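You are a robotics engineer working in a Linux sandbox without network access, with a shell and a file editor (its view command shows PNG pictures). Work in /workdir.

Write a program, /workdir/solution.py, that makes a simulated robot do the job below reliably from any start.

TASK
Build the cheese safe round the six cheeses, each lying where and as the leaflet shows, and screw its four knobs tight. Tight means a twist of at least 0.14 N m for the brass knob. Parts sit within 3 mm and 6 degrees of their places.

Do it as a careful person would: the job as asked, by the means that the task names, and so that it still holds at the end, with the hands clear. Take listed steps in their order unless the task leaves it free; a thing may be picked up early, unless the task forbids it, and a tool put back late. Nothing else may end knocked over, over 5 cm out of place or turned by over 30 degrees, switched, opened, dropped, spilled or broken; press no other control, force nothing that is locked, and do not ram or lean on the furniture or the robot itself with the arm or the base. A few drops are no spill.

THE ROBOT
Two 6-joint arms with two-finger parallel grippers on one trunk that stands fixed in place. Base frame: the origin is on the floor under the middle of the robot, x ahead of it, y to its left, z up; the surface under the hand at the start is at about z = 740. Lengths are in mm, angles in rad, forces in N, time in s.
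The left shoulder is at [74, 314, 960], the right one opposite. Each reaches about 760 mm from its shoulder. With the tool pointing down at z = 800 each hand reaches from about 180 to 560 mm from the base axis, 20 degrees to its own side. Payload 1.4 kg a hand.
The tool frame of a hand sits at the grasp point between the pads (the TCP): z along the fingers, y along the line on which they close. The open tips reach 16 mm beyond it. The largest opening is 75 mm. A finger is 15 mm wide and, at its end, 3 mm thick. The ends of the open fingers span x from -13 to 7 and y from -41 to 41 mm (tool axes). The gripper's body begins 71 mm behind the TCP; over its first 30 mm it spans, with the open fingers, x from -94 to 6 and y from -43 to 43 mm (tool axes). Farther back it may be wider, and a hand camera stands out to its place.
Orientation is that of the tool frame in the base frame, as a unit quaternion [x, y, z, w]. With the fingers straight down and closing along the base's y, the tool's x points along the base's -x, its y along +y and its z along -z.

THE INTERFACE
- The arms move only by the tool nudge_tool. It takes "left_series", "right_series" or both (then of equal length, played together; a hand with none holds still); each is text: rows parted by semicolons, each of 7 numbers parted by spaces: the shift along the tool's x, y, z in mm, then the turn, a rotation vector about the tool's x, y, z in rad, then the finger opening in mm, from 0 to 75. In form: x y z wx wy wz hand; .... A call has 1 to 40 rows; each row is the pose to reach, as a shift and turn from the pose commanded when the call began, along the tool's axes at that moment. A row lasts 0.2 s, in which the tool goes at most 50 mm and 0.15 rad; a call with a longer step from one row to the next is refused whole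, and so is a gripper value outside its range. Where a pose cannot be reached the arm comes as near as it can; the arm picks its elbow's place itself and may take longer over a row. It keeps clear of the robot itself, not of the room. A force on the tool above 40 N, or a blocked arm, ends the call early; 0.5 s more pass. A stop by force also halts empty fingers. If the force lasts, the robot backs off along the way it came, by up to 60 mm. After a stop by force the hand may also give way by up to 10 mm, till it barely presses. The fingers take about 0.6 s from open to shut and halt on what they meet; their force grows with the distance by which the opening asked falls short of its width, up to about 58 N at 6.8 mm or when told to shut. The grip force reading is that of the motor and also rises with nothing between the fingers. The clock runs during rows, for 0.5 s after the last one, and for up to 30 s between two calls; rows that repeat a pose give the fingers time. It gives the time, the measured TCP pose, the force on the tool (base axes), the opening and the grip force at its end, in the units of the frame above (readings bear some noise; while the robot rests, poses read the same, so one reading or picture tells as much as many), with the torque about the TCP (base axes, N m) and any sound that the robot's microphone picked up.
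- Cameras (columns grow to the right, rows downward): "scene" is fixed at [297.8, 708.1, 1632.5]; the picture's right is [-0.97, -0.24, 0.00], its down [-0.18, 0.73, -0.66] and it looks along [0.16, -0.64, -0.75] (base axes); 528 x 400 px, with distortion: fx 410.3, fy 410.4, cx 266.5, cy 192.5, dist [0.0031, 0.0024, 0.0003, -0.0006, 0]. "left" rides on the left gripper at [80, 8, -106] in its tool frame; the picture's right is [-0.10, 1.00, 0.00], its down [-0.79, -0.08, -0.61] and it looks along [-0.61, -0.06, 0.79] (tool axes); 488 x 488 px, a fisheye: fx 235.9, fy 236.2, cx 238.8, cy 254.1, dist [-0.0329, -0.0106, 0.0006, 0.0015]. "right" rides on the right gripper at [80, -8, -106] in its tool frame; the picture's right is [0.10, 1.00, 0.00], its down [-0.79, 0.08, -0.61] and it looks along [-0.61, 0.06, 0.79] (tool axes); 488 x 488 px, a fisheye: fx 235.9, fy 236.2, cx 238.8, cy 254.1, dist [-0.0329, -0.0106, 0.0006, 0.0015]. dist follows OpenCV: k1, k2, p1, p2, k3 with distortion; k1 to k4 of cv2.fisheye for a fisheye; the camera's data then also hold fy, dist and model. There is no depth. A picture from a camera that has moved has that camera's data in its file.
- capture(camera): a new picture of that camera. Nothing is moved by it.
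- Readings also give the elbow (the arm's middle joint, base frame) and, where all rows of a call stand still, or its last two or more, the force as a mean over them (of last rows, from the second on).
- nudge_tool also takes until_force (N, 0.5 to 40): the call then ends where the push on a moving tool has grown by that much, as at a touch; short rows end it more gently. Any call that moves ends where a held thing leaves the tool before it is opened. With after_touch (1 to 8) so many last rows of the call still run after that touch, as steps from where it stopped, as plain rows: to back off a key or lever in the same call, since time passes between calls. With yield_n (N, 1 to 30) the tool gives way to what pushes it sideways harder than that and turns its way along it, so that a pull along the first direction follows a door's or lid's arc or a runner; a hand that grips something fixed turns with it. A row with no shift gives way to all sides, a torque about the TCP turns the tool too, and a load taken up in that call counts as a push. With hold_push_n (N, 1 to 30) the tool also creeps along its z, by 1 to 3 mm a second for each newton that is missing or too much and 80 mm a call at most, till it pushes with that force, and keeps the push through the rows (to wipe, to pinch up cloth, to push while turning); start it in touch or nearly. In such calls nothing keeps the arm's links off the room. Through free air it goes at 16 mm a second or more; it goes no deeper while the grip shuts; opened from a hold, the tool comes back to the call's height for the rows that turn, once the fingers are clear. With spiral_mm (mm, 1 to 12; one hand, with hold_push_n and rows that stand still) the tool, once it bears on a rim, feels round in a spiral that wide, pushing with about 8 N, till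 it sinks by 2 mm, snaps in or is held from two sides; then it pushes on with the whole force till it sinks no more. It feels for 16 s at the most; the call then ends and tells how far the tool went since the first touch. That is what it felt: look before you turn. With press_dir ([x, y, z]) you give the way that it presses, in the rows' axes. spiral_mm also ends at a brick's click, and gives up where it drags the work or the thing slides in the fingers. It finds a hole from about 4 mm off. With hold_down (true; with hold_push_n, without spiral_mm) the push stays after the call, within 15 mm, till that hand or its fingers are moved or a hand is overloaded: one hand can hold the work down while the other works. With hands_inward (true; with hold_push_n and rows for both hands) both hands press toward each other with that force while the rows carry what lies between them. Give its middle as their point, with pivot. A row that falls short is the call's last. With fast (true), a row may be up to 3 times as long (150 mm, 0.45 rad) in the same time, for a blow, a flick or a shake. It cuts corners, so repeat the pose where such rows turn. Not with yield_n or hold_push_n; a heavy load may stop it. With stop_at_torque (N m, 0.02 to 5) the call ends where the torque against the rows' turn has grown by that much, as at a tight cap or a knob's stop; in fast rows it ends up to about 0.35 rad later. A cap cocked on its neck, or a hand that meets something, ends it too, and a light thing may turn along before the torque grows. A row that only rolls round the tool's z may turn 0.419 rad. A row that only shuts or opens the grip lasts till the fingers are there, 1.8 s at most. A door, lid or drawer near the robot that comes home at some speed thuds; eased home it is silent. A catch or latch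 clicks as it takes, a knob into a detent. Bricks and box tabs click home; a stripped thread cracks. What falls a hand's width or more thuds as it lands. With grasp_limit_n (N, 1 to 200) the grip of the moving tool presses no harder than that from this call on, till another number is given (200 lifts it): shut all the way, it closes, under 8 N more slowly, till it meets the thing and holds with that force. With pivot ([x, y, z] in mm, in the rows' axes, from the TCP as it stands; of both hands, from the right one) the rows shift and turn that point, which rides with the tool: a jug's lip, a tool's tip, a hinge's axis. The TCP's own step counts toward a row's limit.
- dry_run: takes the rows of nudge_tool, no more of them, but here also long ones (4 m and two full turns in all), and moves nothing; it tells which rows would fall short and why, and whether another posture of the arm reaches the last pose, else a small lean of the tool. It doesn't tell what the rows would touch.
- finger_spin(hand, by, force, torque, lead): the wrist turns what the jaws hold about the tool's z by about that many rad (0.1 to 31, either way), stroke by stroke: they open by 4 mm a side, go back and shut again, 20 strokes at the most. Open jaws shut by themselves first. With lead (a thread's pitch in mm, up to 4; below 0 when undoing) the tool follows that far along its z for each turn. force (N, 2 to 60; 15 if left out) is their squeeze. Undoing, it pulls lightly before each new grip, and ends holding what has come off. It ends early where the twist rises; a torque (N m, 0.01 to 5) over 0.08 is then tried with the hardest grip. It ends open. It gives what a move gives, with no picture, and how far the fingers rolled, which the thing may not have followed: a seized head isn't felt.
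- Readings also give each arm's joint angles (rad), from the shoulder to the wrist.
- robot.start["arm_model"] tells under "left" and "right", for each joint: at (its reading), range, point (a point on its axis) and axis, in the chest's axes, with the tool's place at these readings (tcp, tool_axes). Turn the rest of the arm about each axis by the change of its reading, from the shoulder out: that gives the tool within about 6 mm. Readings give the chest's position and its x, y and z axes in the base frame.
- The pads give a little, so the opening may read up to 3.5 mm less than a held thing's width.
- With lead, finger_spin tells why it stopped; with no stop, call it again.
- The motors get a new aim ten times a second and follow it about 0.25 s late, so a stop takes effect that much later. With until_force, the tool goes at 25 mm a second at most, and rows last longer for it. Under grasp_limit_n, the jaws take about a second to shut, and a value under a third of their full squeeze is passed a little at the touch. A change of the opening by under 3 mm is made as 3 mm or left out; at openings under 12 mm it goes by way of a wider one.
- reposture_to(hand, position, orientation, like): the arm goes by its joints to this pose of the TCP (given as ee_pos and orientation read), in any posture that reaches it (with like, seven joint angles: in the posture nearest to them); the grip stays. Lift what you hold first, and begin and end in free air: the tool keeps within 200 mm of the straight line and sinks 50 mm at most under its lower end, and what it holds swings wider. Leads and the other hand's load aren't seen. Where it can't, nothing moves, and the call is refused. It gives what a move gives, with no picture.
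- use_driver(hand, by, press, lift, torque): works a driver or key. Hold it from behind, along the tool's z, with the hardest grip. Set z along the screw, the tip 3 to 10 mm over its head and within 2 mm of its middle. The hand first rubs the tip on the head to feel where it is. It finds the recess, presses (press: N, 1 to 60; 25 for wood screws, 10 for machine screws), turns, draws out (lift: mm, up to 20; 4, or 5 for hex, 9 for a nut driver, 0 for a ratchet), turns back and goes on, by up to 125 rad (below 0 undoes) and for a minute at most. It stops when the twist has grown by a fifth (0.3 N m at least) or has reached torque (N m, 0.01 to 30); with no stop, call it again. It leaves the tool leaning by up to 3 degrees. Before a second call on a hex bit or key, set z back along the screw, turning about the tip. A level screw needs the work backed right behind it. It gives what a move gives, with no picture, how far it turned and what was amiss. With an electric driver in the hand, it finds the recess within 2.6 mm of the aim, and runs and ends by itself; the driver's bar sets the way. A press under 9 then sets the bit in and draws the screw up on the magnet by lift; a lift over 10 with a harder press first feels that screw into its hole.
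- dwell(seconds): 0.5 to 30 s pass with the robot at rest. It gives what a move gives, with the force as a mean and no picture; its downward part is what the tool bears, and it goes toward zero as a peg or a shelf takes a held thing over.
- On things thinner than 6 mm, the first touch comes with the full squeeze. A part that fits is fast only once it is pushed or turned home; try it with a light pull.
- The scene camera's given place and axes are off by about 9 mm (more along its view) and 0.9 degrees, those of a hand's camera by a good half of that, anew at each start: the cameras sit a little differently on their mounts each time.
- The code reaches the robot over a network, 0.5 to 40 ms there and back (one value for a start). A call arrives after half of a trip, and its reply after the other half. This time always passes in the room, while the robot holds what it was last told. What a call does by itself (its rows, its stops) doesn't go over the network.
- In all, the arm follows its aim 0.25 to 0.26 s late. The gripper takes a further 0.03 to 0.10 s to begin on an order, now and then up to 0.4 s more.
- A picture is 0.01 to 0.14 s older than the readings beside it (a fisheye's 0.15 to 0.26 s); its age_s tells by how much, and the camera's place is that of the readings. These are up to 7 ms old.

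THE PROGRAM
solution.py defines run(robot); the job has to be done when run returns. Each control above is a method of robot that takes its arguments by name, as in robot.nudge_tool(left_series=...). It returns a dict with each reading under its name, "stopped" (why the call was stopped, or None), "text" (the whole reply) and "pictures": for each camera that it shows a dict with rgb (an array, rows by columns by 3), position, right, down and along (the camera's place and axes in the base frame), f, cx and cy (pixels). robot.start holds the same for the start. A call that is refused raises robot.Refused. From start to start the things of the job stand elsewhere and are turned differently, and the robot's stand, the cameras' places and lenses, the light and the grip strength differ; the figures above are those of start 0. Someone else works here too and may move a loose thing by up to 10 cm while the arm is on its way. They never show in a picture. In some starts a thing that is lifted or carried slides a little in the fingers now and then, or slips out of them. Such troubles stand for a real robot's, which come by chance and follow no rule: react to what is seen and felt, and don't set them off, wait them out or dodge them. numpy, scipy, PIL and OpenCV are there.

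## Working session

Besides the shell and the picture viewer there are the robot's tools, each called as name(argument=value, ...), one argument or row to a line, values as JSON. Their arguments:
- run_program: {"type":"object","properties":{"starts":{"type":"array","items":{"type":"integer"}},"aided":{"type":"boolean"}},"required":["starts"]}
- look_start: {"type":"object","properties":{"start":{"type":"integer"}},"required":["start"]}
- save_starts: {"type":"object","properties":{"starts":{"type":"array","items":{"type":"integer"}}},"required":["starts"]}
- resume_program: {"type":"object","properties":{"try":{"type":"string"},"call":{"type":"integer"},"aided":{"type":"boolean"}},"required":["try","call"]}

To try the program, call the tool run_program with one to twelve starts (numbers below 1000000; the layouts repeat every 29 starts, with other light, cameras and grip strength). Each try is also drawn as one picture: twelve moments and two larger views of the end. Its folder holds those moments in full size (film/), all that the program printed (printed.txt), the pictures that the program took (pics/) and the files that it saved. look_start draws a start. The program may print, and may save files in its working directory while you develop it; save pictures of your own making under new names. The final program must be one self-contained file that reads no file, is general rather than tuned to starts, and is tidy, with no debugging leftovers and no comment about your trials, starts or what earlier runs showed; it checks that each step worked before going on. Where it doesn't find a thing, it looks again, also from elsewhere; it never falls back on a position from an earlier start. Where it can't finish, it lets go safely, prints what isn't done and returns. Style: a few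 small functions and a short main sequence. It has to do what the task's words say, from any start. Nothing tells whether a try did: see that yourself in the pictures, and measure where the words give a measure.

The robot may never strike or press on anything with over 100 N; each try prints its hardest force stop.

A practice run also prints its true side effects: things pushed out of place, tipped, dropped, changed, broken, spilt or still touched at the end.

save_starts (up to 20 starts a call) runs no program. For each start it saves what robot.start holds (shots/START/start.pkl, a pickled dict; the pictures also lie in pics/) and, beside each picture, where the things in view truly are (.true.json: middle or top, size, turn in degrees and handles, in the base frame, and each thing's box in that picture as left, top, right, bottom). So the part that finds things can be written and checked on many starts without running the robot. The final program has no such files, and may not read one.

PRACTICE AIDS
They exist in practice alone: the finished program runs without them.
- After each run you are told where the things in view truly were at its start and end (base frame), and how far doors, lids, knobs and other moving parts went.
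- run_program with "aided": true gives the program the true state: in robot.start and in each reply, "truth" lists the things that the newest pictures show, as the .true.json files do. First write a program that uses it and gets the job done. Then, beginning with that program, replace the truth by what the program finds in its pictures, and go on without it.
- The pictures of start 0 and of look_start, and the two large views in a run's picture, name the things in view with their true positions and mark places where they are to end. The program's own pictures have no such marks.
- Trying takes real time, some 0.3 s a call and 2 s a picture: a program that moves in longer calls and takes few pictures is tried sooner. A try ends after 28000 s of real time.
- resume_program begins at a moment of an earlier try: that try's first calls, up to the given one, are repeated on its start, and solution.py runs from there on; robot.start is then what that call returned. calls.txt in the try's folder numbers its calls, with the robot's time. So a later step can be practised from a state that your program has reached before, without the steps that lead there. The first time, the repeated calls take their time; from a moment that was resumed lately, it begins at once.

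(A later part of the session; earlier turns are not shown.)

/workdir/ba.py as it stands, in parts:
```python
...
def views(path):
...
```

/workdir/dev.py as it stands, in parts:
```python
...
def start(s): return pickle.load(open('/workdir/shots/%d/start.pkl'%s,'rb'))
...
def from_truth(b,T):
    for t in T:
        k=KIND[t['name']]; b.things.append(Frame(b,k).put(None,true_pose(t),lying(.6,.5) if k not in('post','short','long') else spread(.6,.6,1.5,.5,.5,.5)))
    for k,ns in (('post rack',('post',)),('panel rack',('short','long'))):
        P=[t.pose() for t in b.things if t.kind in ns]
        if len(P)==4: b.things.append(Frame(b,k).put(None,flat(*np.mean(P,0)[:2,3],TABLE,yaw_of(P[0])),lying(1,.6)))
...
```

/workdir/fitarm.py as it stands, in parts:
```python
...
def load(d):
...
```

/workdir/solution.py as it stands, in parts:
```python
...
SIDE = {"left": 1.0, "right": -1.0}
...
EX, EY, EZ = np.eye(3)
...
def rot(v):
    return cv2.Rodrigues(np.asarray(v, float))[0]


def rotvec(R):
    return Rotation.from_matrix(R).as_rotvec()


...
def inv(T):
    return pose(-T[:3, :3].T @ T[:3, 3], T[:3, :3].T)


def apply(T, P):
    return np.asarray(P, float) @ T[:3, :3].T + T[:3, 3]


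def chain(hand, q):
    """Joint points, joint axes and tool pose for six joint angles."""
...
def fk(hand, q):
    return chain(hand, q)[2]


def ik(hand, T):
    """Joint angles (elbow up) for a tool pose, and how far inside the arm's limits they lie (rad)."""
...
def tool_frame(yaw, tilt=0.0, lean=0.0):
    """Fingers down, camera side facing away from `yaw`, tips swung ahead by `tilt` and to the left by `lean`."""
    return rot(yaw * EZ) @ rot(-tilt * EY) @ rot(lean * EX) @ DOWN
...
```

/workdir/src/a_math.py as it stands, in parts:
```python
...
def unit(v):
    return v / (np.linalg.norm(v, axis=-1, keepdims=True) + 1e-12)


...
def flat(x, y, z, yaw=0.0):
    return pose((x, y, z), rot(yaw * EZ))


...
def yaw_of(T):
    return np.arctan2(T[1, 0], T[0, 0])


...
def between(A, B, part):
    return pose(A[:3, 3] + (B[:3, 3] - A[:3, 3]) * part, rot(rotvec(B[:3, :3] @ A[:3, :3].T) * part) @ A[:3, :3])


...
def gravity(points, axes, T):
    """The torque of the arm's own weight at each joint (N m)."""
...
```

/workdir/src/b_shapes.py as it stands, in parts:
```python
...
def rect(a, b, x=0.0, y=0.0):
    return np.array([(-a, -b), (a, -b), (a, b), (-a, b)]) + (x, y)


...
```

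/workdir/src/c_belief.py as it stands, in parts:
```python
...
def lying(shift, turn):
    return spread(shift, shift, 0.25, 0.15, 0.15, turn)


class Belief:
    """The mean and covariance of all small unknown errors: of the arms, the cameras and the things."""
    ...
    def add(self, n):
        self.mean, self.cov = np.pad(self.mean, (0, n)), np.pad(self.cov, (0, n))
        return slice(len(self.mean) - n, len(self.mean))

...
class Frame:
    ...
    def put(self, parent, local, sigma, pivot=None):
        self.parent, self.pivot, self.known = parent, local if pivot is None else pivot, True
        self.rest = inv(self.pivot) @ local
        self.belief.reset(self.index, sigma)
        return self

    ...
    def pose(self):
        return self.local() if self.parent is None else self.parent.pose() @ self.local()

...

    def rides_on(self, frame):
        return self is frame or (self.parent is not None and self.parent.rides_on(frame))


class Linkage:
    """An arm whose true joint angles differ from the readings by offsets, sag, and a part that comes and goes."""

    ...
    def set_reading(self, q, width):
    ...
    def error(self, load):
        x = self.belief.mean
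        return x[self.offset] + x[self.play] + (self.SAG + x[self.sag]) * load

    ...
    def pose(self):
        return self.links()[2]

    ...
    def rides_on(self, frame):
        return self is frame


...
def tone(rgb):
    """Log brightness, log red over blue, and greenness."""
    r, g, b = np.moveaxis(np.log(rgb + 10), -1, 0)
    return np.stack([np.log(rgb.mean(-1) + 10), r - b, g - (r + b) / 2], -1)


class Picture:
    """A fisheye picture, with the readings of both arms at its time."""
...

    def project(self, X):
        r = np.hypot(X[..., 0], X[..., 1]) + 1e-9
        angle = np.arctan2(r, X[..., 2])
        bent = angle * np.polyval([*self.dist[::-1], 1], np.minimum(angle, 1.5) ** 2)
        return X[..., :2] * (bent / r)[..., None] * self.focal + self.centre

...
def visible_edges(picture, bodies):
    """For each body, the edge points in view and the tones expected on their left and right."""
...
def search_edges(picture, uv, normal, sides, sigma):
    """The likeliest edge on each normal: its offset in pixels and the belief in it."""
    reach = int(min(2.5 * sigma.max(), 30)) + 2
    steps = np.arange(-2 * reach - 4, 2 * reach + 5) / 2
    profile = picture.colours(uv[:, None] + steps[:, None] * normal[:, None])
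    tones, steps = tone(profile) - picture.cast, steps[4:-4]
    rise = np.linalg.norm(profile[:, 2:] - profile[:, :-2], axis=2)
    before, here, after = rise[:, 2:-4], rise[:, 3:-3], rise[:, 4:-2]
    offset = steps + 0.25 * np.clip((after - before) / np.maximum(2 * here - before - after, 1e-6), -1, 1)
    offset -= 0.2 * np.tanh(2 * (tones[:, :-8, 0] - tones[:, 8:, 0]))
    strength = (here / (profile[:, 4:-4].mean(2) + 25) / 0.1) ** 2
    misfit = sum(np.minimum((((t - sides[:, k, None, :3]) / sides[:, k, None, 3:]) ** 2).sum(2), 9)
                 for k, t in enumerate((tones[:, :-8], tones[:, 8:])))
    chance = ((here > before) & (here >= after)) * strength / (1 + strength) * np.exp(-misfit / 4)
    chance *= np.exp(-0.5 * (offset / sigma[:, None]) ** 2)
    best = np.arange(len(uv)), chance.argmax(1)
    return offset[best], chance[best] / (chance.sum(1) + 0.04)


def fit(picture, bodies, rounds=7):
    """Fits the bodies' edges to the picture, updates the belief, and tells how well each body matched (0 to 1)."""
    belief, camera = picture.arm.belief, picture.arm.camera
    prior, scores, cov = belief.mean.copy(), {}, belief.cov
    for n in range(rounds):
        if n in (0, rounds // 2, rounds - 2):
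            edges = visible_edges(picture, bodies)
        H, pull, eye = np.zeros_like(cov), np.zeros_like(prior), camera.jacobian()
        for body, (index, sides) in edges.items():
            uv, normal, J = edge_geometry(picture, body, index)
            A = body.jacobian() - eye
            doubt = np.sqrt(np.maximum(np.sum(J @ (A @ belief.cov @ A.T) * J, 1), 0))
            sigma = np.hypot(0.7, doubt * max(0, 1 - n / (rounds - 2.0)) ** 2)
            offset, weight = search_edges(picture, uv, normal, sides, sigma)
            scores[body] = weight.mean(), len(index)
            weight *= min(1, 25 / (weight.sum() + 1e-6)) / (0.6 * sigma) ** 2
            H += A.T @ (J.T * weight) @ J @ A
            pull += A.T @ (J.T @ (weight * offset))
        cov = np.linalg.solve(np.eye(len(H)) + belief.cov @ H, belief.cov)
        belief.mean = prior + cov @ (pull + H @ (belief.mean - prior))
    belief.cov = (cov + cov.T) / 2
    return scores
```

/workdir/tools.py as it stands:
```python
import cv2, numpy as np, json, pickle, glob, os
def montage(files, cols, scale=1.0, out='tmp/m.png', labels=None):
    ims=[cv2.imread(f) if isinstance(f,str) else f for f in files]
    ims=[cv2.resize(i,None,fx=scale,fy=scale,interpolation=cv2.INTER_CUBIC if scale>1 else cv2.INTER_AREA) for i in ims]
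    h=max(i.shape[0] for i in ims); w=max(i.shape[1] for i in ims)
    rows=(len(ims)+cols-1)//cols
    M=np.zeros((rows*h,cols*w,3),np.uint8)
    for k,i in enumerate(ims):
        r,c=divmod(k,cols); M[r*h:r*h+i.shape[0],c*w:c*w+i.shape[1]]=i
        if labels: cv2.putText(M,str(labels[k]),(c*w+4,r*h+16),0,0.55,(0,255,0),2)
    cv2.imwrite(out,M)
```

```bash
cd /workdir; export OMP_NUM_THREADS=1; python - <<'E'
s=open('/workdir/src/c_belief.py').read()
s=s.replace('''    def project(self, X):''','''    def recall(self):
        """Sets the arms' models as they stood for this picture."""
        for arm, reading in zip(self.arm.belief.arms, self.readings):
            arm.set_reading(*reading)
        return self

    def project(self, X):''')
s=s.replace("def fit(picture, bodies, rounds=7):","def fit(picture, bodies, rounds=7, widest=12.0):")
s=s.replace("sigma = np.hypot(0.7, doubt * max(0, 1 - n / (rounds - 2.0)) ** 2)","sigma = np.hypot(0.7, np.minimum(doubt, widest) * max(0, 1 - n / (rounds - 2.0)) ** 2)")
s=s.replace("reach = int(min(2.5 * sigma.max(), 30)) + 2","reach = int(2.5 * sigma.max()) + 2")
s=s.replace('''    def rides_on(self, frame):
        return self is frame or (self.parent is not None and self.parent.rides_on(frame))
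''','''    def rides_on(self, frame):
        return self is frame or (self.parent is not None and self.parent.rides_on(frame))

    def with_riders(self):
        return [t for t in self.belief.things if t is self or (t.known and t.rides_on(self))]
''')
open('/workdir/src/c_belief.py','w').write(s)
E
cat > src/d_find.py <<'E'
# ---------------------------------------------------------------- finding things on the table

CELL = 3.0
GRID = np.stack(np.meshgrid(np.arange(120, 860, CELL), np.arange(-700, 600, CELL), indexing="ij"), -1)
SYMMETRY = {"knob": 0, "white": 0, "yellow": 0, "square": 4, "pyramid": 4, "heart": 1, "post": 1, "post rack": 1}


class Overhead:
    """Maps from above: how much each spot, at a given height, looks like a given paint in some pictures."""

    def __init__(self, pictures):
        self.pictures, self.views, self.spots, self.maps = pictures, [], {}, {}
        for picture in pictures:
            C, hidden = picture.recall().arm.camera.pose(), np.zeros((488, 488), np.uint8)
            for part in picture.arm.parts:
                for solid in part.shape.solids:
                    corners = solid.rings.reshape(-1, 3)
                    X = apply(inv(C) @ part.pose(), (corners[:, None] + corners).reshape(-1, 3) / 2)
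                    if X[:, 2].min() > -40:
                        cv2.fillConvexPoly(hidden, cv2.convexHull(picture.project(X).astype(np.int32)), 1)
            clear = cv2.circle(np.zeros_like(hidden), (244, 244), 233, 1, -1) > cv2.dilate(hidden, np.ones((7, 7)))
            self.views.append((picture, C, clear.astype(np.float32), tone(picture.rgb) - picture.cast))

    def level(self, height):
        if height not in self.spots:
            self.spots[height] = []
            for picture, C, clear, tones in self.views:
                X = apply(inv(C), np.dstack([GRID, np.full(GRID.shape[:2], TABLE + height)]))
                uv, far = picture.project(X).astype(np.float32), np.linalg.norm(X, axis=2)
                weight = cv2.remap(clear, uv, None, cv2.INTER_NEAREST) * (350 / far) ** 3 * (C[2, 3] - TABLE) / far
                self.spots[height].append((cv2.remap(tones.astype(np.float32), uv, None, cv2.INTER_LINEAR), weight))
        return self.spots[height]

    def likeness(self, paint, height):
        if (paint, height) not in self.maps:
            mean, sigma = TONES[paint, :3], TONES[paint, 3:] * ((1.6, 1, 1) if paint == PAINT["table"] else 1)
            spots = self.level(height)
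            total = sum(w / (1 + (np.sum(((t - mean) / sigma) ** 2, 2) / 5) ** 2) for t, w in spots)
            self.maps[paint, height] = (total / (sum(w for _, w in spots) + 0.01)).astype(np.float32)
        return self.maps[paint, height]

    def candidates(self, thing, allowed, count):
        """The poses on the table at which the maps look most like the thing with what rides on it."""
        inside, around = top_view(thing)
        folds = SYMMETRY.get(thing.kind, 2)
        yaws = np.arange(0, 2 * np.pi / folds, (6 if thing.shape.high[0] > 60 else 12) * DEG) if folds else [0.0]

        def match(marks, yaw):
            total = np.zeros(np.add(GRID.shape[:2], 120), np.float32)
            for x, y, height, paint in marks:
                i, j = 60 - np.round(rot(yaw * EZ)[:2, :2] @ (x, y) / CELL).astype(int)
                total[i:i + len(GRID), j:j + GRID.shape[1]] += self.likeness(paint, height)
            return total[60:-60, 60:-60] / len(marks)
        scores, found = np.array([match(inside, a) ** 2 * match(around, a) for a in yaws]) * allowed, []
        while len(found) < count and scores.max() > 0.02:
            k, i, j = np.unravel_index(scores.argmax(), scores.shape)
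            found.append((flat(*GRID[i, j], TABLE, yaws[k]), scores.max()))
            turn = np.abs(np.angle(np.exp(1j * folds * (np.array(yaws) - yaws[k])))) / max(folds, 1)
            scores[turn < 0.6, max(i - 5, 0):i + 6, max(j - 5, 0):j + 7] = 0
        return found


def top_view(thing):
    """Marks (x, y, height, paint) on a thing as seen from above, and on the table round it."""
    low, high = thing.shape.low[:2] - 14, thing.shape.high[:2] + 14
    step = np.clip((high - low).max() / 60, 2, 4)
    xy = np.stack(np.meshgrid(*(np.arange(a, b, step) for a, b in zip(low, high)), indexing="ij"), -1)
    height, paint = np.zeros(xy.shape[:2]), np.zeros(xy.shape[:2], np.uint8)
    eye, rays = 1e5 * EZ, unit(np.dstack([xy, np.full(xy.shape[:2], -1e5)])).reshape(-1, 3)
    for part in thing.with_riders():
        T = np.eye(4) if part is thing else inv(part.pose()) @ thing.pose()
        for solid in part.shape.solids:
            z = 1e5 + (solid.hit(apply(T, eye), rays @ T[:3, :3].T)[0] * rays[:, 2]).reshape(height.shape)
            paint[z > height], height = solid.paint, np.maximum(height, z)
    height = np.round(height / 4) * 4
    depth = cv2.distanceTransform((paint > 0).astype(np.uint8), cv2.DIST_L2, 3) * step
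    away = cv2.distanceTransform((paint == 0).astype(np.uint8), cv2.DIST_L2, 3) * step
    marks, pick = np.dstack([xy, height, paint]), np.random.default_rng(0).permutation
    inside = [pick(marks[(paint == p) & (depth > 3) & (depth < 30 + 99 * (p == PAINT["mat"]))])[:24]
              for p in np.unique(paint) if p not in (0, PAINT["hole"], PAINT["vague"])]
    around = pick(marks[(away > 5) & (away < 11)])[:30]
    around[:, 2] = np.round(thing.shape.high[2] / 8) * 4
    return ([(x, y, z, int(p)) for x, y, z, p in group] for group in (np.vstack(inside), around))


def footprint(thing, T=None):
    low, high = thing.shape.low, thing.shape.high
    corners = rect(*(high - low)[:2] / 2, *(high + low)[:2] / 2)
    return apply(thing.pose() if T is None else T, np.column_stack([corners, np.zeros(4)]))[:, :2]


def covered(things):
    mask = np.zeros(GRID.shape[:2], np.uint8)
    for thing in things:
        cv2.fillConvexPoly(mask, np.round((footprint(thing) - GRID[0, 0]) / CELL)[:, ::-1].astype(np.int32), 1)
    return mask > 0


def try_pose(thing, T, pictures, sigma):
    """Fits a thing from a guessed pose in the pictures that show it best, and tells how well it matched."""
    thing.put(None, T, sigma)
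    group, worth = thing.with_riders(), []
    for picture in pictures:
        far = np.linalg.norm(picture.recall().arm.camera.pose()[:3, 3] - T[:3, 3])
        worth.append(sum(len(index) for index, _ in visible_edges(picture, group).values()) / far ** 2)
    best = [pictures[i] for i in np.argsort(worth)[::-1][:3] if worth[i] > 0]
    scores = [s for p in best for s in fit(p.recall(), group, widest=5).values()]
    return sum(match * n for match, n in scores) / (sum(n for _, n in scores) + 3)


def find(things, overhead, sigma=lying(3, 5), least=0.5):
    """Looks for things that lie on the table; the best matches claim their places first."""
    belief, offers = things[0].belief, []
    for thing in things:
        thing.known = False
    for kind in dict.fromkeys(t.kind for t in things):
        alike = [t for t in things if t.kind == kind]
        taken = covered([t for t in belief.things if t.known and t.parent is None])
        for T, likeness in overhead.candidates(alike[0], ~taken, 2 * len(alike) + 2):
            saved = belief.mean.copy(), belief.cov.copy()
            match = try_pose(alike[0], T, overhead.pictures, sigma)
            offers.append((match + 0.3 * likeness, match, kind, alike[0].pose()))
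            (belief.mean, belief.cov), alike[0].known = saved, False
    for _, match, kind, T in sorted(offers, key=lambda offer: -offer[0]):
        thing = next((t for t in things if t.kind == kind and not t.known), None)
        free = all(np.linalg.norm((t.pose() - T)[:2, 3]) > 20 for t in things if t.known)
        if thing and free and match > least:
            try_pose(thing, flat(*T[:2, 3], TABLE, yaw_of(T)), overhead.pictures, sigma)
    return offers


E
cat > src/e_motion.py <<'E'
# ---------------------------------------------------------------- moving an arm

class Trouble(Exception):
    """A step did not go as planned."""


def eased(n):
    t = np.arange(1, n + 1) / n
    return t - np.sin(2 * np.pi * t) / (4 * np.pi)


class Arm(Linkage):
    """One arm. Poses given to it are true poses in the room; `aim` is the command, in the terms of its readings."""

    def __init__(self, robot, belief, hand):
        self.robot, self.hand, self.side, self.opening = robot, hand, SIDE[hand], 75.0
        self.aim = self.as_read(robot.start)
        mount = inv(self.aim) @ self.camera_of(robot.start["pictures"][hand])
        super().__init__(belief, self.side, ik(self.side, self.aim)[0], mount)
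        self.reply = robot.start

    @staticmethod
    def camera_of(data):
        return pose(data["position"], np.column_stack([data["right"], data["down"], data["along"]]))

    def as_read(self, reply):
        return pose(reply[self.hand + "_ee_pos"], fk(self.side, np.delete(reply[self.hand + "_joint angles"], 2))[:3, :3])

    def read(self, reply):
        self.reply = reply
        self.set_reading(ik(self.side, self.as_read(reply))[0], reply[self.hand + "_width"])

    def joints_for(self, T):
        q = ik(self.side, inv(self.foot.pose()) @ T)[0]
        return q - self.error(gravity(*chain(self.side, q)))

    def lag(self):
        """How far the tool trails its command."""
        return self.aim[:3, 3] - fk(self.side, self.q)[:3, 3]

    def play(self, aims, rest=1, **options):
        """Sends a row for each pose; tells whether all of them ran."""
        aims = list(aims) + [aims[-1]] * rest
        for k in range(0, len(aims), 40):
            steps = [inv(self.aim) @ T for T in aims[k:k + 40]]
            rows = "; ".join(" ".join("%.4f" % v for v in (*D[:3, 3], *rotvec(D[:3, :3]), self.opening)) for D in steps)
            reply = self.robot.nudge_tool(**{self.hand + "_series": rows}, **options)
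            self.aim = self.aim @ steps[-1]
            for arm in self.belief.arms:
                arm.read(reply)
            if reply["stopped"] or "out of reach" in reply["text"]:
                self.aim = fk(self.side, self.q)
                return False
        return True

    def follow(self, path, speed=1.0):
        """Goes through joint angles along straight lines in joint space."""
        aims, last = [], ik(self.side, self.aim)[0]
        for q in path:
            poses = [fk(self.side, v) for v in np.linspace(last, q, 9)]
            size = max(max(d / 45, a / 0.14) for d, a in map(gap, poses, poses[1:])) * 8
            n = int(1.5 * max(size, np.abs(q - last).max() / 0.14) / speed) + 2
            aims, last = aims + [fk(self.side, last + (q - last) * t) for t in eased(n)], q
        return self.play(aims)

    def line(self, T, step=12.0, **options):
        """Goes straight to a pose, by about `step` mm a row."""
        goal = fk(self.side, self.joints_for(T))
        d, a = gap(self.aim, goal)
        n = int(max(d / step, a / 0.08)) + 1
        return self.play([between(self.aim, goal, t) for t in eased(n)], **options)

    def nudge(self, shift, turn=(0, 0, 0), rows=1, **options):
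        """Changes the command by a shift and a turn in the room's axes."""
        goal = pose(self.aim[:3, 3] + shift, rot(turn) @ self.aim[:3, :3])
        return self.play([between(self.aim, goal, t) for t in eased(rows)], **options)

    def look(self):
        data = self.robot.capture(camera=self.hand)["pictures"][self.hand]
        self.set_reading(ik(self.side, self.camera_of(data) @ inv(self.mount))[0], self.width)
        return Picture(data, self)


E
cat > src/x_log.py <<'E'
import pickle, time
class Spy:
    def __init__(s, robot): s.r, s.start, s.Refused, s.log = robot, robot.start, robot.Refused, [robot.start]
    def __getattr__(s, name):
        def call(**kw):
            r = getattr(s.r, name)(**kw); k = dict(r, call=name, args=kw)
            if "pictures" in r: k["pictures"] = {c: dict(p, rgb=cv2.imencode(".png", p["rgb"])[1]) for c, p in r["pictures"].items()}
            s.log.append(k); return r
        return call
    def save(s): pickle.dump(s.log, open("log.pkl", "wb"))
E
cat > src/x1.py <<'E'
VIEWS = [((420, 60, 1070), -0.15, 30, 0), ((400, 170, 1020), -0.9, 25, 10), ((340, 60, 990), 0.25, 8, -8),
         ((330, 330, 1010), 0.1, 10, 0), ((480, 380, 1010), -0.1, 32, 0), ((390, 430, 1000), -1.3, 15, 20)]
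def run(robot):
    robot = Spy(robot); b = Belief(); arms = [Arm(robot, b, h) for h in SIDE]
    park = lambda a: a.follow([a.joints_for(pose((250, 520 * a.side, 1000), tool_frame(0.6 * a.side, 0.2)))])
    park(arms[0])
    for a in arms[::-1]:
        s = a.side
        for (x, y, z), yaw, tilt, lean in VIEWS:
            T = pose((x, y * s - 40, z), tool_frame(yaw * s, tilt * DEG, lean * s * DEG))
            a.follow([a.joints_for(T)]); a.play([a.aim], rest=1); a.look()
        park(a)
    a = arms[1]; rng = np.random.default_rng(1)
    for k in range(12):
        T = pose((rng.uniform(330, 450), rng.uniform(-350, -100), rng.uniform(900, 950)), tool_frame(rng.uniform(-.5, .8), rng.uniform(.3, .6)))
        a.line(T, 15); o = []
        for i in range(6):
            M = a.pose(); e = T[:3, 3] - M[:3, 3]; w = rotvec(T[:3, :3] @ M[:3, :3].T); o.append("%.1f/%.2f" % (np.linalg.norm(e), np.linalg.norm(w) / DEG))
            g = (1, .6, 0)[k % 3]
            a.nudge(e * g, w * g, rows=1 + k % 2, rest=k % 2)
        print(k % 3, k % 2, *o)
    robot.save()
E
cat >> dev.py <<'E'
def log(run,s='*'):
    L=pickle.load(open(glob.glob('/workdir/runs/%03d_start%s/log.pkl'%(run,s))[0],'rb'))
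    for r in L:
        for p in r.get('pictures',{}).values():
            if p['rgb'].ndim<3: p['rgb']=cv2.imdecode(p['rgb'],1)
    return L
E
cat > z.py <<'E'
from dev import *
exec(open('src/x1.py').read())
for s in (1,-1):
    for (x, y, z), yaw, tilt, lean in VIEWS: print(ik(s,pose((x, y * s - 40, z), tool_frame(yaw * s, tilt * DEG, lean * s * DEG))))
    print(ik(s,pose((250, 520 * s, 1000), tool_frame(0.6 * s, 0.2))))
E
python z.py; cat src/[a-e]_*.py src/x_log.py src/x1.py > solution.py
```

```text
(array([0.71, 0.58, 0.74, 1.38, 1.84, 0.5 ]), np.float64(0.1575816485115405))
(array([ 0.5 ,  0.14,  1.54,  0.99,  1.57, -0.36]), np.float64(0.5467218630674675))
(array([0.71, 0.4 , 1.3 , 1.25, 1.6 , 0.95]), np.float64(0.2859093414595053))
(array([0.03, 0.01, 1.69, 1.28, 1.59, 0.13]), np.float64(0.2580008805372389))
(array([-0.12,  0.24,  1.49,  0.87,  1.45, -0.19]), np.float64(0.6695349154329491))
(array([-0.26, -0.05,  1.83,  1.  ,  1.33, -1.47]), np.float64(0.5376023047848983))
(array([-0.85,  0.06,  1.67,  1.22,  1.52, -0.25]), np.float64(0.31694741206995536))
(array([0.55, 0.31, 1.14, 1.2 , 1.77, 0.35]), np.float64(0.3311080284828498))
(array([ 0.28,  0.03,  1.66,  0.99,  1.47, -0.56]), np.float64(0.5454049949256459))
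(array([0.53, 0.21, 1.55, 1.19, 1.57, 0.77]), np.float64(0.34894268620448043))
(array([-0.25,  0.04,  1.65,  1.28,  1.55, -0.14]), np.float64(0.25684367688936427))
(array([-0.33,  0.32,  1.38,  0.92,  1.35, -0.37]), np.float64(0.6114851513040045))
(array([-0.51,  0.08,  1.69,  1.08,  1.25, -1.71]), np.float64(0.34762176408340073))
(array([-0.85,  0.06,  1.67,  1.22,  1.52, -0.25]), np.float64(0.31694741206995536))
```

```bash
cd /workdir && ls -la . src && cat src/a_math.py src/b_shapes.py
```

```text
.:
total 136
drwxr-xr-x  8 agent agent  4096 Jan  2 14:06 .
drwxr-xr-x 22 root  root   4096 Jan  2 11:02 ..
-rw-r--r--  1 agent agent  5708 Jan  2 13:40 ba.py
-rw-r--r--  1 agent agent  4420 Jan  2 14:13 dev.py
-rw-r--r--  1 agent agent   837 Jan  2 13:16 dev0.py
-rw-r--r--  1 agent agent  5774 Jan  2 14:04 dims.py
-rw-r--r--  1 agent agent  1890 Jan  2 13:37 fit2.py
-rw-r--r--  1 agent agent   935 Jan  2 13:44 fit3.py
-rw-r--r--  1 agent agent  1134 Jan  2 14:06 fit4.py
-rw-r--r--  1 agent agent  2149 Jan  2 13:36 fitarm.py
-rw-r--r--  1 agent agent   843 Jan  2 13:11 kin.py
-rw-r--r--  1 agent agent  1162 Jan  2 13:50 lay.py
drwxr-xr-x  2 agent agent  4096 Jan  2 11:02 pics
drwxr-xr-x 19 agent agent  4096 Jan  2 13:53 runs
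drwxr-xr-x 31 agent agent  4096 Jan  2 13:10 shots
-rw-r--r--  1 agent agent 41288 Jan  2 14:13 solution.py
drwxr-xr-x  2 agent agent  4096 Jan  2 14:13 src
drwxr-xr-x  3 agent agent  4096 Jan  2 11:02 start0
drwxr-xr-x  2 agent agent  4096 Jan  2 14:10 tmp
-rw-r--r--  1 agent agent   654 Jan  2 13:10 tools.py
-rw-r--r--  1 agent agent   268 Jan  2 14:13 z.py

src:
total 80
drwxr-xr-x 2 agent agent  4096 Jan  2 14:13 .
drwxr-xr-x 8 agent agent  4096 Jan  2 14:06 ..
-rw-r--r-- 1 agent agent  4567 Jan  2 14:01 a_math.py
-rw-r--r-- 1 agent agent 10172 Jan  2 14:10 b_shapes.py
-rw-r--r-- 1 agent agent 13547 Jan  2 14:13 c_belief.py
-rw-r--r-- 1 agent agent  1476 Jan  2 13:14 cam0.py
-rw-r--r-- 1 agent agent  7544 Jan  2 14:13 d_find.py
-rw-r--r-- 1 agent agent   654 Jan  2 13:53 e1.py
-rw-r--r-- 1 agent agent  3651 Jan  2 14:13 e_motion.py
-rw-r--r-- 1 agent agent  2594 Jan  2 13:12 k.py
-rw-r--r-- 1 agent agent  1853 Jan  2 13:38 x0.py
-rw-r--r-- 1 agent agent  1287 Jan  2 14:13 x1.py
-rw-r--r-- 1 agent agent   520 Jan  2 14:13 x_log.py
"""Builds the cheese safe with two arms, guided by the hand cameras.

Every part has a model. Its edges are fitted to each picture in one filter, which also learns the errors of the
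arms and the camera mounts. Grasps and paths are planned on these models. Lengths are in mm, angles in rad.
"""
import itertools

import cv2
import numpy as np
from scipy.spatial import ConvexHull
from scipy.spatial.transform import Rotation

EX, EY, EZ = np.eye(3)
DEG = np.pi / 180
TABLE = 740.0


# ---------------------------------------------------------------- poses

def unit(v):
    return v / (np.linalg.norm(v, axis=-1, keepdims=True) + 1e-12)


def rot(v):
    return cv2.Rodrigues(np.asarray(v, float))[0]


def rotvec(R):
    return Rotation.from_matrix(R).as_rotvec()


def pose(p=(0, 0, 0), R=None):
    T = np.eye(4)
    T[:3, 3] = p
    if R is not None:
        T[:3, :3] = R
    return T


def flat(x, y, z, yaw=0.0):
    return pose((x, y, z), rot(yaw * EZ))


def twist(x):
    return pose(x[:3], rot(x[3:]))


def inv(T):
    return pose(-T[:3, :3].T @ T[:3, 3], T[:3, :3].T)


def apply(T, P):
    return np.asarray(P, float) @ T[:3, :3].T + T[:3, 3]


def shifted(T, by):
    return pose(T[:3, 3] + by, T[:3, :3])


def yaw_of(T):
    return np.arctan2(T[1, 0], T[0, 0])


def gap(A, B):
    """The distance and the angle between two poses."""
    return np.linalg.norm(A[:3, 3] - B[:3, 3]), np.arccos(np.clip((np.sum(A[:3, :3] * B[:3, :3]) - 1) / 2, -1, 1))


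def between(A, B, part):
    return pose(A[:3, 3] + (B[:3, 3] - A[:3, 3]) * part, rot(rotvec(B[:3, :3] @ A[:3, :3].T) * part) @ A[:3, :3])


# ---------------------------------------------------------------- arm kinematics

SIDE = {"left": 1.0, "right": -1.0}
Q_LOW = np.array([-2.583, -1.536, 0.035, -1.536, 0.035, -2.059])
Q_HIGH = np.array([3.019, 2.059, 3.054, 1.536, 3.107, 2.059])
UPPER, FORE, FORE_BEND = 264.0, np.hypot(245.0, 60.0), np.arctan2(60.0, 245.0)
DOWN = np.diag([-1.0, 1.0, -1.0])


def chain(side, q):
    """Joint points, joint axes and tool pose for six joint angles."""
    links = (((60, 300 * side, 960), -side * EZ, q[0]), ((20, 0, 0), EY, q[1]), ((0, 0, 264), EY, q[2] - np.pi / 2),
             ((245, 0, 60), EY, q[3] - np.pi / 2), ((0, 0, -74), side * EX, q[4] - np.pi / 2),
             ((0, 0, 0), side * EZ, q[5]))
    p, R, points, axes = np.zeros(3), np.eye(3), [], []
    for step, axis, angle in links:
        p = p + R @ step
        points.append(p)
        axes.append(R @ axis)
        R = R @ rot(axis * angle)
    return np.array(points), np.array(axes), pose(p + R @ (-44.0, 0, -166.3), R @ DOWN)


def fk(side, q):
    return chain(side, q)[2]


def ik(side, T):
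    """Joint angles (elbow up) for one or many tool poses, and how far inside the arm's limits they lie."""
    x, y, z = (T[..., :3, i] for i in range(3))
    wrist = T[..., :3, 3] - 44.0 * x - 166.3 * z - (60, 300 * side, 960)
    turn = np.arctan2(wrist[..., 1], wrist[..., 0])
    ahead, across = (np.stack([np.cos(a), np.sin(a), 0 * a], -1) for a in (turn, turn + np.pi / 2))
    swing = np.arcsin(np.clip(np.sum(across * z, -1), -1, 1))
    pitch = np.arctan2(-np.sum(ahead * z, -1), -z[..., 2])
    roll = np.arctan2(-np.sum(across * x, -1), np.sum(across * y, -1))
    out, up = np.sum(ahead * wrist, -1) - 20 + 74 * np.sin(pitch), wrist[..., 2] + 74 * np.cos(pitch)
    span = np.hypot(out, up)
    bend = np.arccos(np.clip((span ** 2 - UPPER ** 2 - FORE ** 2) / (2 * UPPER * FORE), -1, 1))
    shoulder = np.arctan2(out, up) - np.arctan2(FORE * np.sin(bend), UPPER + FORE * np.cos(bend))
    elbow = bend + FORE_BEND
    q = np.stack([-side * turn, shoulder, elbow, pitch - shoulder - elbow + np.pi, side * swing + np.pi / 2,
                  side * roll], -1)
    return q, np.minimum(np.minimum(q - Q_LOW, Q_HIGH - q).min(-1), (UPPER + FORE - span) / 100)


def gravity(points, axes, T):
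    """The torque of the arm's own weight at each joint (N m)."""
    centres = np.array([(points[1] + points[2]) / 2, (points[2] + points[3]) / 2, (points[3] + points[4]) / 2,
                        *apply(T, [(-44, 0, -150), (-40, 0, -90)])])
    lever = (centres[None] - points[:, None]) * np.triu(np.ones((6, 6)))[:, 1:, None]
    moment = np.array([1.24, 0.85, 0.46, 0.35, 0.6]) @ lever * 9.81e-3
    return moment[:, 0] * axes[:, 1] - moment[:, 1] * axes[:, 0]


def tool_frame(yaw, tilt=0.0, lean=0.0):
    """Fingers down with the camera behind them as seen along `yaw`, the tips swung ahead and to the left."""
    return rot(yaw * EZ) @ rot(-tilt * EY) @ rot(lean * EX) @ DOWN


# ---------------------------------------------------------------- shapes

# The tone of a top face (log brightness, log red over blue, greenness), then how much each of these varies.
PAINTS = {
    "table": (4.75, -0.25, 0.02, 0.45, 0.12, 0.04), "marble": (5.33, 0.1, 0.02, 0.3, 0.11, 0.04),
    "mat": (5.15, 0.68, 0.21, 0.3, 0.2, 0.07), "hole": (3.9, 0.35, 0.05, 0.6, 0.4, 0.1),
    "pine": (4.85, 0.8, 0.11, 0.42, 0.25, 0.06), "teak": (4.3, 1.2, 0.03, 0.42, 0.33, 0.12),
    "brass": (4.4, 1.2, 0.33, 0.7, 0.4, 0.15), "white": (5.45, 0.13, 0.03, 0.3, 0.13, 0.04),
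    "yellow": (5.0, 1.2, 0.39, 0.35, 0.28, 0.08), "orange": (5.05, 1.05, 0.2, 0.35, 0.28, 0.07),
    "grey": (5.15, 0.09, 0.01, 0.3, 0.11, 0.04), "black": (3.6, 0.2, 0.02, 0.4, 0.2, 0.05),
    "vague": (4.7, 0.2, 0.04, 0.6, 0.5, 0.1)}
PAINT = {name: i for i, name in enumerate(PAINTS)}
TONES = np.array(list(PAINTS.values()))


def rect(a, b, x=0.0, y=0.0):
    return np.array([(-a, -b), (a, -b), (a, b), (-a, b)]) + (x, y)


def disc(r, x=0.0, y=0.0, n=20):
    a = np.arange(n) * 2 * np.pi / n
    return np.column_stack([np.cos(a), np.sin(a)]) * r * (1 + 3.3 / n ** 2) + (x, y)


def rounded(a, r):
    arcs = [k * np.pi / 2 + np.linspace(np.pi, 1.5 * np.pi, 4) for k in range(4)]
    return np.vstack([c + r * np.column_stack([np.cos(t), np.sin(t)]) for c, t in zip(rect(a - r, a - r), arcs)])


class Solid:
    """A body lofted through counter-clockwise outlines at rising heights; one outline alone makes a marking."""

    def __init__(self, paint, *levels, at=np.eye(4)):
        self.paint = PAINT[paint]
        self.rings = apply(at, [np.column_stack([outline, np.full(len(outline), z)]) for z, outline in levels])
        self.up = at[:3, 2]
        corners = self.rings.reshape(-1, 3)
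        hull = ConvexHull(corners if len(levels) > 1 else np.vstack([corners, corners - 0.1 * self.up]))
        self.planes = hull.equations[np.unique(hull.equations.round(3) + 0.0, axis=0, return_index=True)[1]]
        self.centre = (corners.min(0) + corners.max(0)) / 2
        self.radius = np.linalg.norm(corners - self.centre, axis=1).max()

    def edges(self):
        """Start, end, and the normals of the faces on the left and on the right of each edge."""
        ring, after = self.rings, np.roll(self.rings, -1, 1)
        walls = unit(np.cross(after[1:] - ring[:-1], ring[1:] - after[:-1]))
        cap = np.broadcast_to(self.up, ring[:1].shape)
        faces = np.concatenate([-cap, walls, cap])
        around = np.stack([ring, after, faces[1:], faces[:-1]], 2).reshape(-1, 4, 3)
        upward = np.stack([ring[:-1], ring[1:], np.roll(walls, 1, 1), walls], 2).reshape(-1, 4, 3)
        edges = np.concatenate([around, upward])
        return edges[np.sum(np.cross(edges[:, 2], edges[:, 3]) * (edges[:, 1] - edges[:, 0]), 1) > -1e-6]

    def distance(self, P):
        return (P @ self.planes[:, :3].T + self.planes[:, 3]).max(-1)

    def hit(self, origin, rays):
        """How far each ray goes till it meets the body's hull, and the normal there."""
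        along = rays @ self.planes[:, :3].T + 1e-12
        t = -(self.planes[:, :3] @ origin + self.planes[:, 3]) / along
        entry = np.where(along < 0, t, -np.inf)
        near = entry.max(1)
        met = (near > 0) & (near < np.where(along > 0, t, np.inf).min(1))
        return np.where(met, near, np.inf), self.planes[entry.argmax(1), :3]


def prism(paint, outline, low, high):
    return Solid(paint, (low, outline), (high, outline))


class Shape:
    """Solids with points spread along their edges."""

    def __init__(self, solids, step=4.0):
        self.solids, rows = solids, []
        for k, solid in enumerate(solids):
            for a, b, left, right in solid.edges():
                length = np.linalg.norm(b - a)
                n = max(int(length / step), int(length > 1.4))
                rows += [(*(a + (b - a) * (i + 0.5) / n), *unit(b - a), *left, *right, k) for i in range(n)]
        rows = np.array(rows)
        for k, solid in enumerate(solids):
            aside = 0.4 * (rows[:, 6:9] - rows[:, 9:12])
            seam = np.minimum(solid.distance(rows[:, :3] + aside), solid.distance(rows[:, :3] - aside)) < 0
            same = [j != k and solids[j].paint == solid.paint for j in rows[:, 12].astype(int)]
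            rows = rows[~(seam & same)]
        self.points, self.along, self.left, self.right = (rows[:, i:i + 3] for i in (0, 3, 6, 9))
        self.solid = rows[:, 12].astype(int)
        self.paint = np.array([s.paint for s in solids])[self.solid]
        self.low, self.high = self.points.min(0), self.points.max(0)

    def distance(self, P):
        return np.min([s.distance(P) for s in self.solids if len(s.rings) > 1], 0)


CORNERS = rect(100.0, 75.0)
BASE_TOP, POST_HEIGHT, TENON, STUD, ROOF_THICK, PANEL_HEIGHT, SHELF_TOP, KNOB_HEIGHT = 24, 110, 15, 22, 10, 108, 56, 18
RACK_TOP, POST_RACK_TOP = 20, 22


def base_shape(half=120, half_y=95, socket=8.5, mat=24.8, pitch=52.3, cx=100, cy=75, top=BASE_TOP):
    return Shape([prism("marble", rect(half, half_y), 0, top)]
                 + [Solid("hole", (top + 0.1, rect(socket, socket, *c))) for c in rect(cx, cy)]
                 + [Solid("mat", (top + 0.2, disc(mat, x, n=28))) for x in (-pitch, 0, pitch)], 5)


def post_shape(half=13, groove=4.8, floor=7, height=POST_HEIGHT, stud=3, tip=STUD, tenon=7.5, depth=TENON):
    a, g, f = half, groove, floor
    blocks = ((-a, -a, f, f), (f, -a, a, -g), (-a, f, -g, a), (g, g, a, a))
    return Shape([prism("teak", [(x, y), (X, y), (X, Y), (x, Y)], 0, height) for x, y, X, Y in blocks]
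                 + [prism("teak", rect(tenon, tenon), -depth, 0), prism("brass", disc(stud, n=10), height, height + tip)], 3.5)


def panel_shape(half, bar=12, thick=4, height=PANEL_HEIGHT, stile=15):
    inner = half - stile
    return Shape([prism("pine", rect(stile / 2, thick, s * (half - stile / 2)), 0, height) for s in (-1, 1)]
                 + [prism("pine", rect(inner, thick), z, z + bar) for z in (0, height - bar)]
                 + [prism("vague", rect(inner, 0.3), bar, height - bar)], 5)


def shelf_shape(half=85, half_y=60, slat=7, thick=12, rail=10, drop=12, leg=10, top=SHELF_TOP):
    ys = np.linspace(slat - half_y, half_y - slat, 4)
    return Shape([prism("pine", rect(half, slat, 0, y), top - thick, top) for y in ys]
                 + [prism("pine", rect(rail / 2, half_y, s * (half - rail / 2)), top - drop, top) for s in (-1, 1)]
                 + [prism("pine", rect(leg / 2, leg / 2, *c), 0, top - drop)
                    for c in rect(half - leg / 2, half_y - leg / 2)], 5)


def roof_shape(half=116, half_y=91, thick=ROOF_THICK, hole=4.5, handle=11.6, top=37, bevel=2, cx=100, cy=75):
    return Shape([prism("teak", rect(half, half_y), 0, thick),
                  Solid("pine", (thick, disc(handle)), (top - bevel, disc(handle)), (top, disc(handle - bevel)))]
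                 + [Solid("hole", (thick + 0.1, disc(hole, *c, n=12))) for c in rect(cx, cy)], 5)


def round_shape(paint, r, height, bevel, drop, foot=1.0):
    return Shape([Solid(paint, (0, disc(r - foot)), (foot, disc(r)), (height - drop, disc(r)),
                        (height, disc(r - bevel)))], 3)


def square_shape(half=23, r=6, height=24, bevel=2):
    return Shape([Solid("orange", (0, rounded(half - bevel, r - bevel)), (bevel, rounded(half, r)),
                        (height - bevel, rounded(half, r)), (height, rounded(half - bevel, r - bevel)))], 3)


def pyramid_shape(half=23, r=3, top=12, height=38, skirt=3):
    return Shape([Solid("grey", (0, rounded(half, r)), (skirt, rounded(half, r)), (height, rounded(top, r)))], 3)


def heart_shape(half=25, long=45, height=24):
    t = -np.arange(32) * np.pi / 16
    y = 13 * np.cos(t) - 5 * np.cos(2 * t) - 2 * np.cos(3 * t) - np.cos(4 * t)
    outline = np.column_stack([half * np.sin(t) ** 3, (y + 2.54) * long / 28.92])
    return Shape([prism("white", outline, 0, height)], 3)


def log_shape(r=16, half=36, height=29, bevel=2, mid=14.5):
    def section(radius):
        return np.clip(disc(radius, 0, mid, 14), (-99, r - radius), (99, height - r + radius))
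    return Shape([Solid("grey", (-half, section(r - bevel)), (bevel - half, section(r)), (half - bevel, section(r)),
                        (half, section(r - bevel)), at=pose(R=rot(np.pi / 2 * EX)))], 3)


def post_rack_shape(half=100, half_y=28, top=POST_RACK_TOP, socket=8.5):
    return Shape([prism("pine", rect(half, half_y), 0, top)]
                 + [Solid("hole", (top + 0.1, rect(socket, socket, x))) for x in (-75, -25, 25, 75)], 5)


def panel_rack_shape(half=103, half_y=76, top=RACK_TOP, slot=94.6, wide=5):
    return Shape([prism("pine", rect(half, half_y), 0, top)]
                 + [Solid("hole", (top + 0.1, rect(slot, wide, 0, y))) for y in (-57, -19, 19, 57)], 6)


def finger_shape(side, n0=6.0, f0=-6.9, t0=2.8, n1=6.25, t1=7.55, z1=-11.4, n2=6.45, t2=19.2, z2=-40, slope=0.84, back=0.03, p0=0.15):
    def level(z, near, thick):
        far, pad = f0 - slope * (16 - z), p0 + back * (16 - z)
        outline = np.array([(far, pad), (near, pad), (near, thick), (far, thick)]) * (1, side)
        return z, outline[::side]
    return Shape([Solid("black", level(z1, n1, t1), level(16, n0, t0)), Solid("black", level(z2, n2, t2), level(z1, n1, t1)),
                  Solid("vague", level(-69, 7, 25), level(-52, 7, 25), level(z2 + 1, n2, t2 - 0.5))], 2.0)


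def palm_shape():
    return Shape([prism("vague", rect(51, 45, -44), -90, -63), prism("vague", disc(32, -44, n=10), -200, -90),
                  prism("vague", rect(15, 15, 95), -135, -110)], 10)


SHAPES = {
    "base": base_shape(), "post": post_shape(), "short": panel_shape(67), "long": panel_shape(92),
    "shelf": shelf_shape(), "roof": roof_shape(), "knob": round_shape("brass", 10, KNOB_HEIGHT, 3.5, 3),
    "white": round_shape("white", 23, 34, 4, 4), "yellow": round_shape("yellow", 23, 26, 4, 4),
    "square": square_shape(), "pyramid": pyramid_shape(), "heart": heart_shape(), "log": log_shape(),
    "post rack": post_rack_shape(), "panel rack": panel_rack_shape(),
    "finger+": finger_shape(1), "finger-": finger_shape(-1), "palm": palm_shape()}
```

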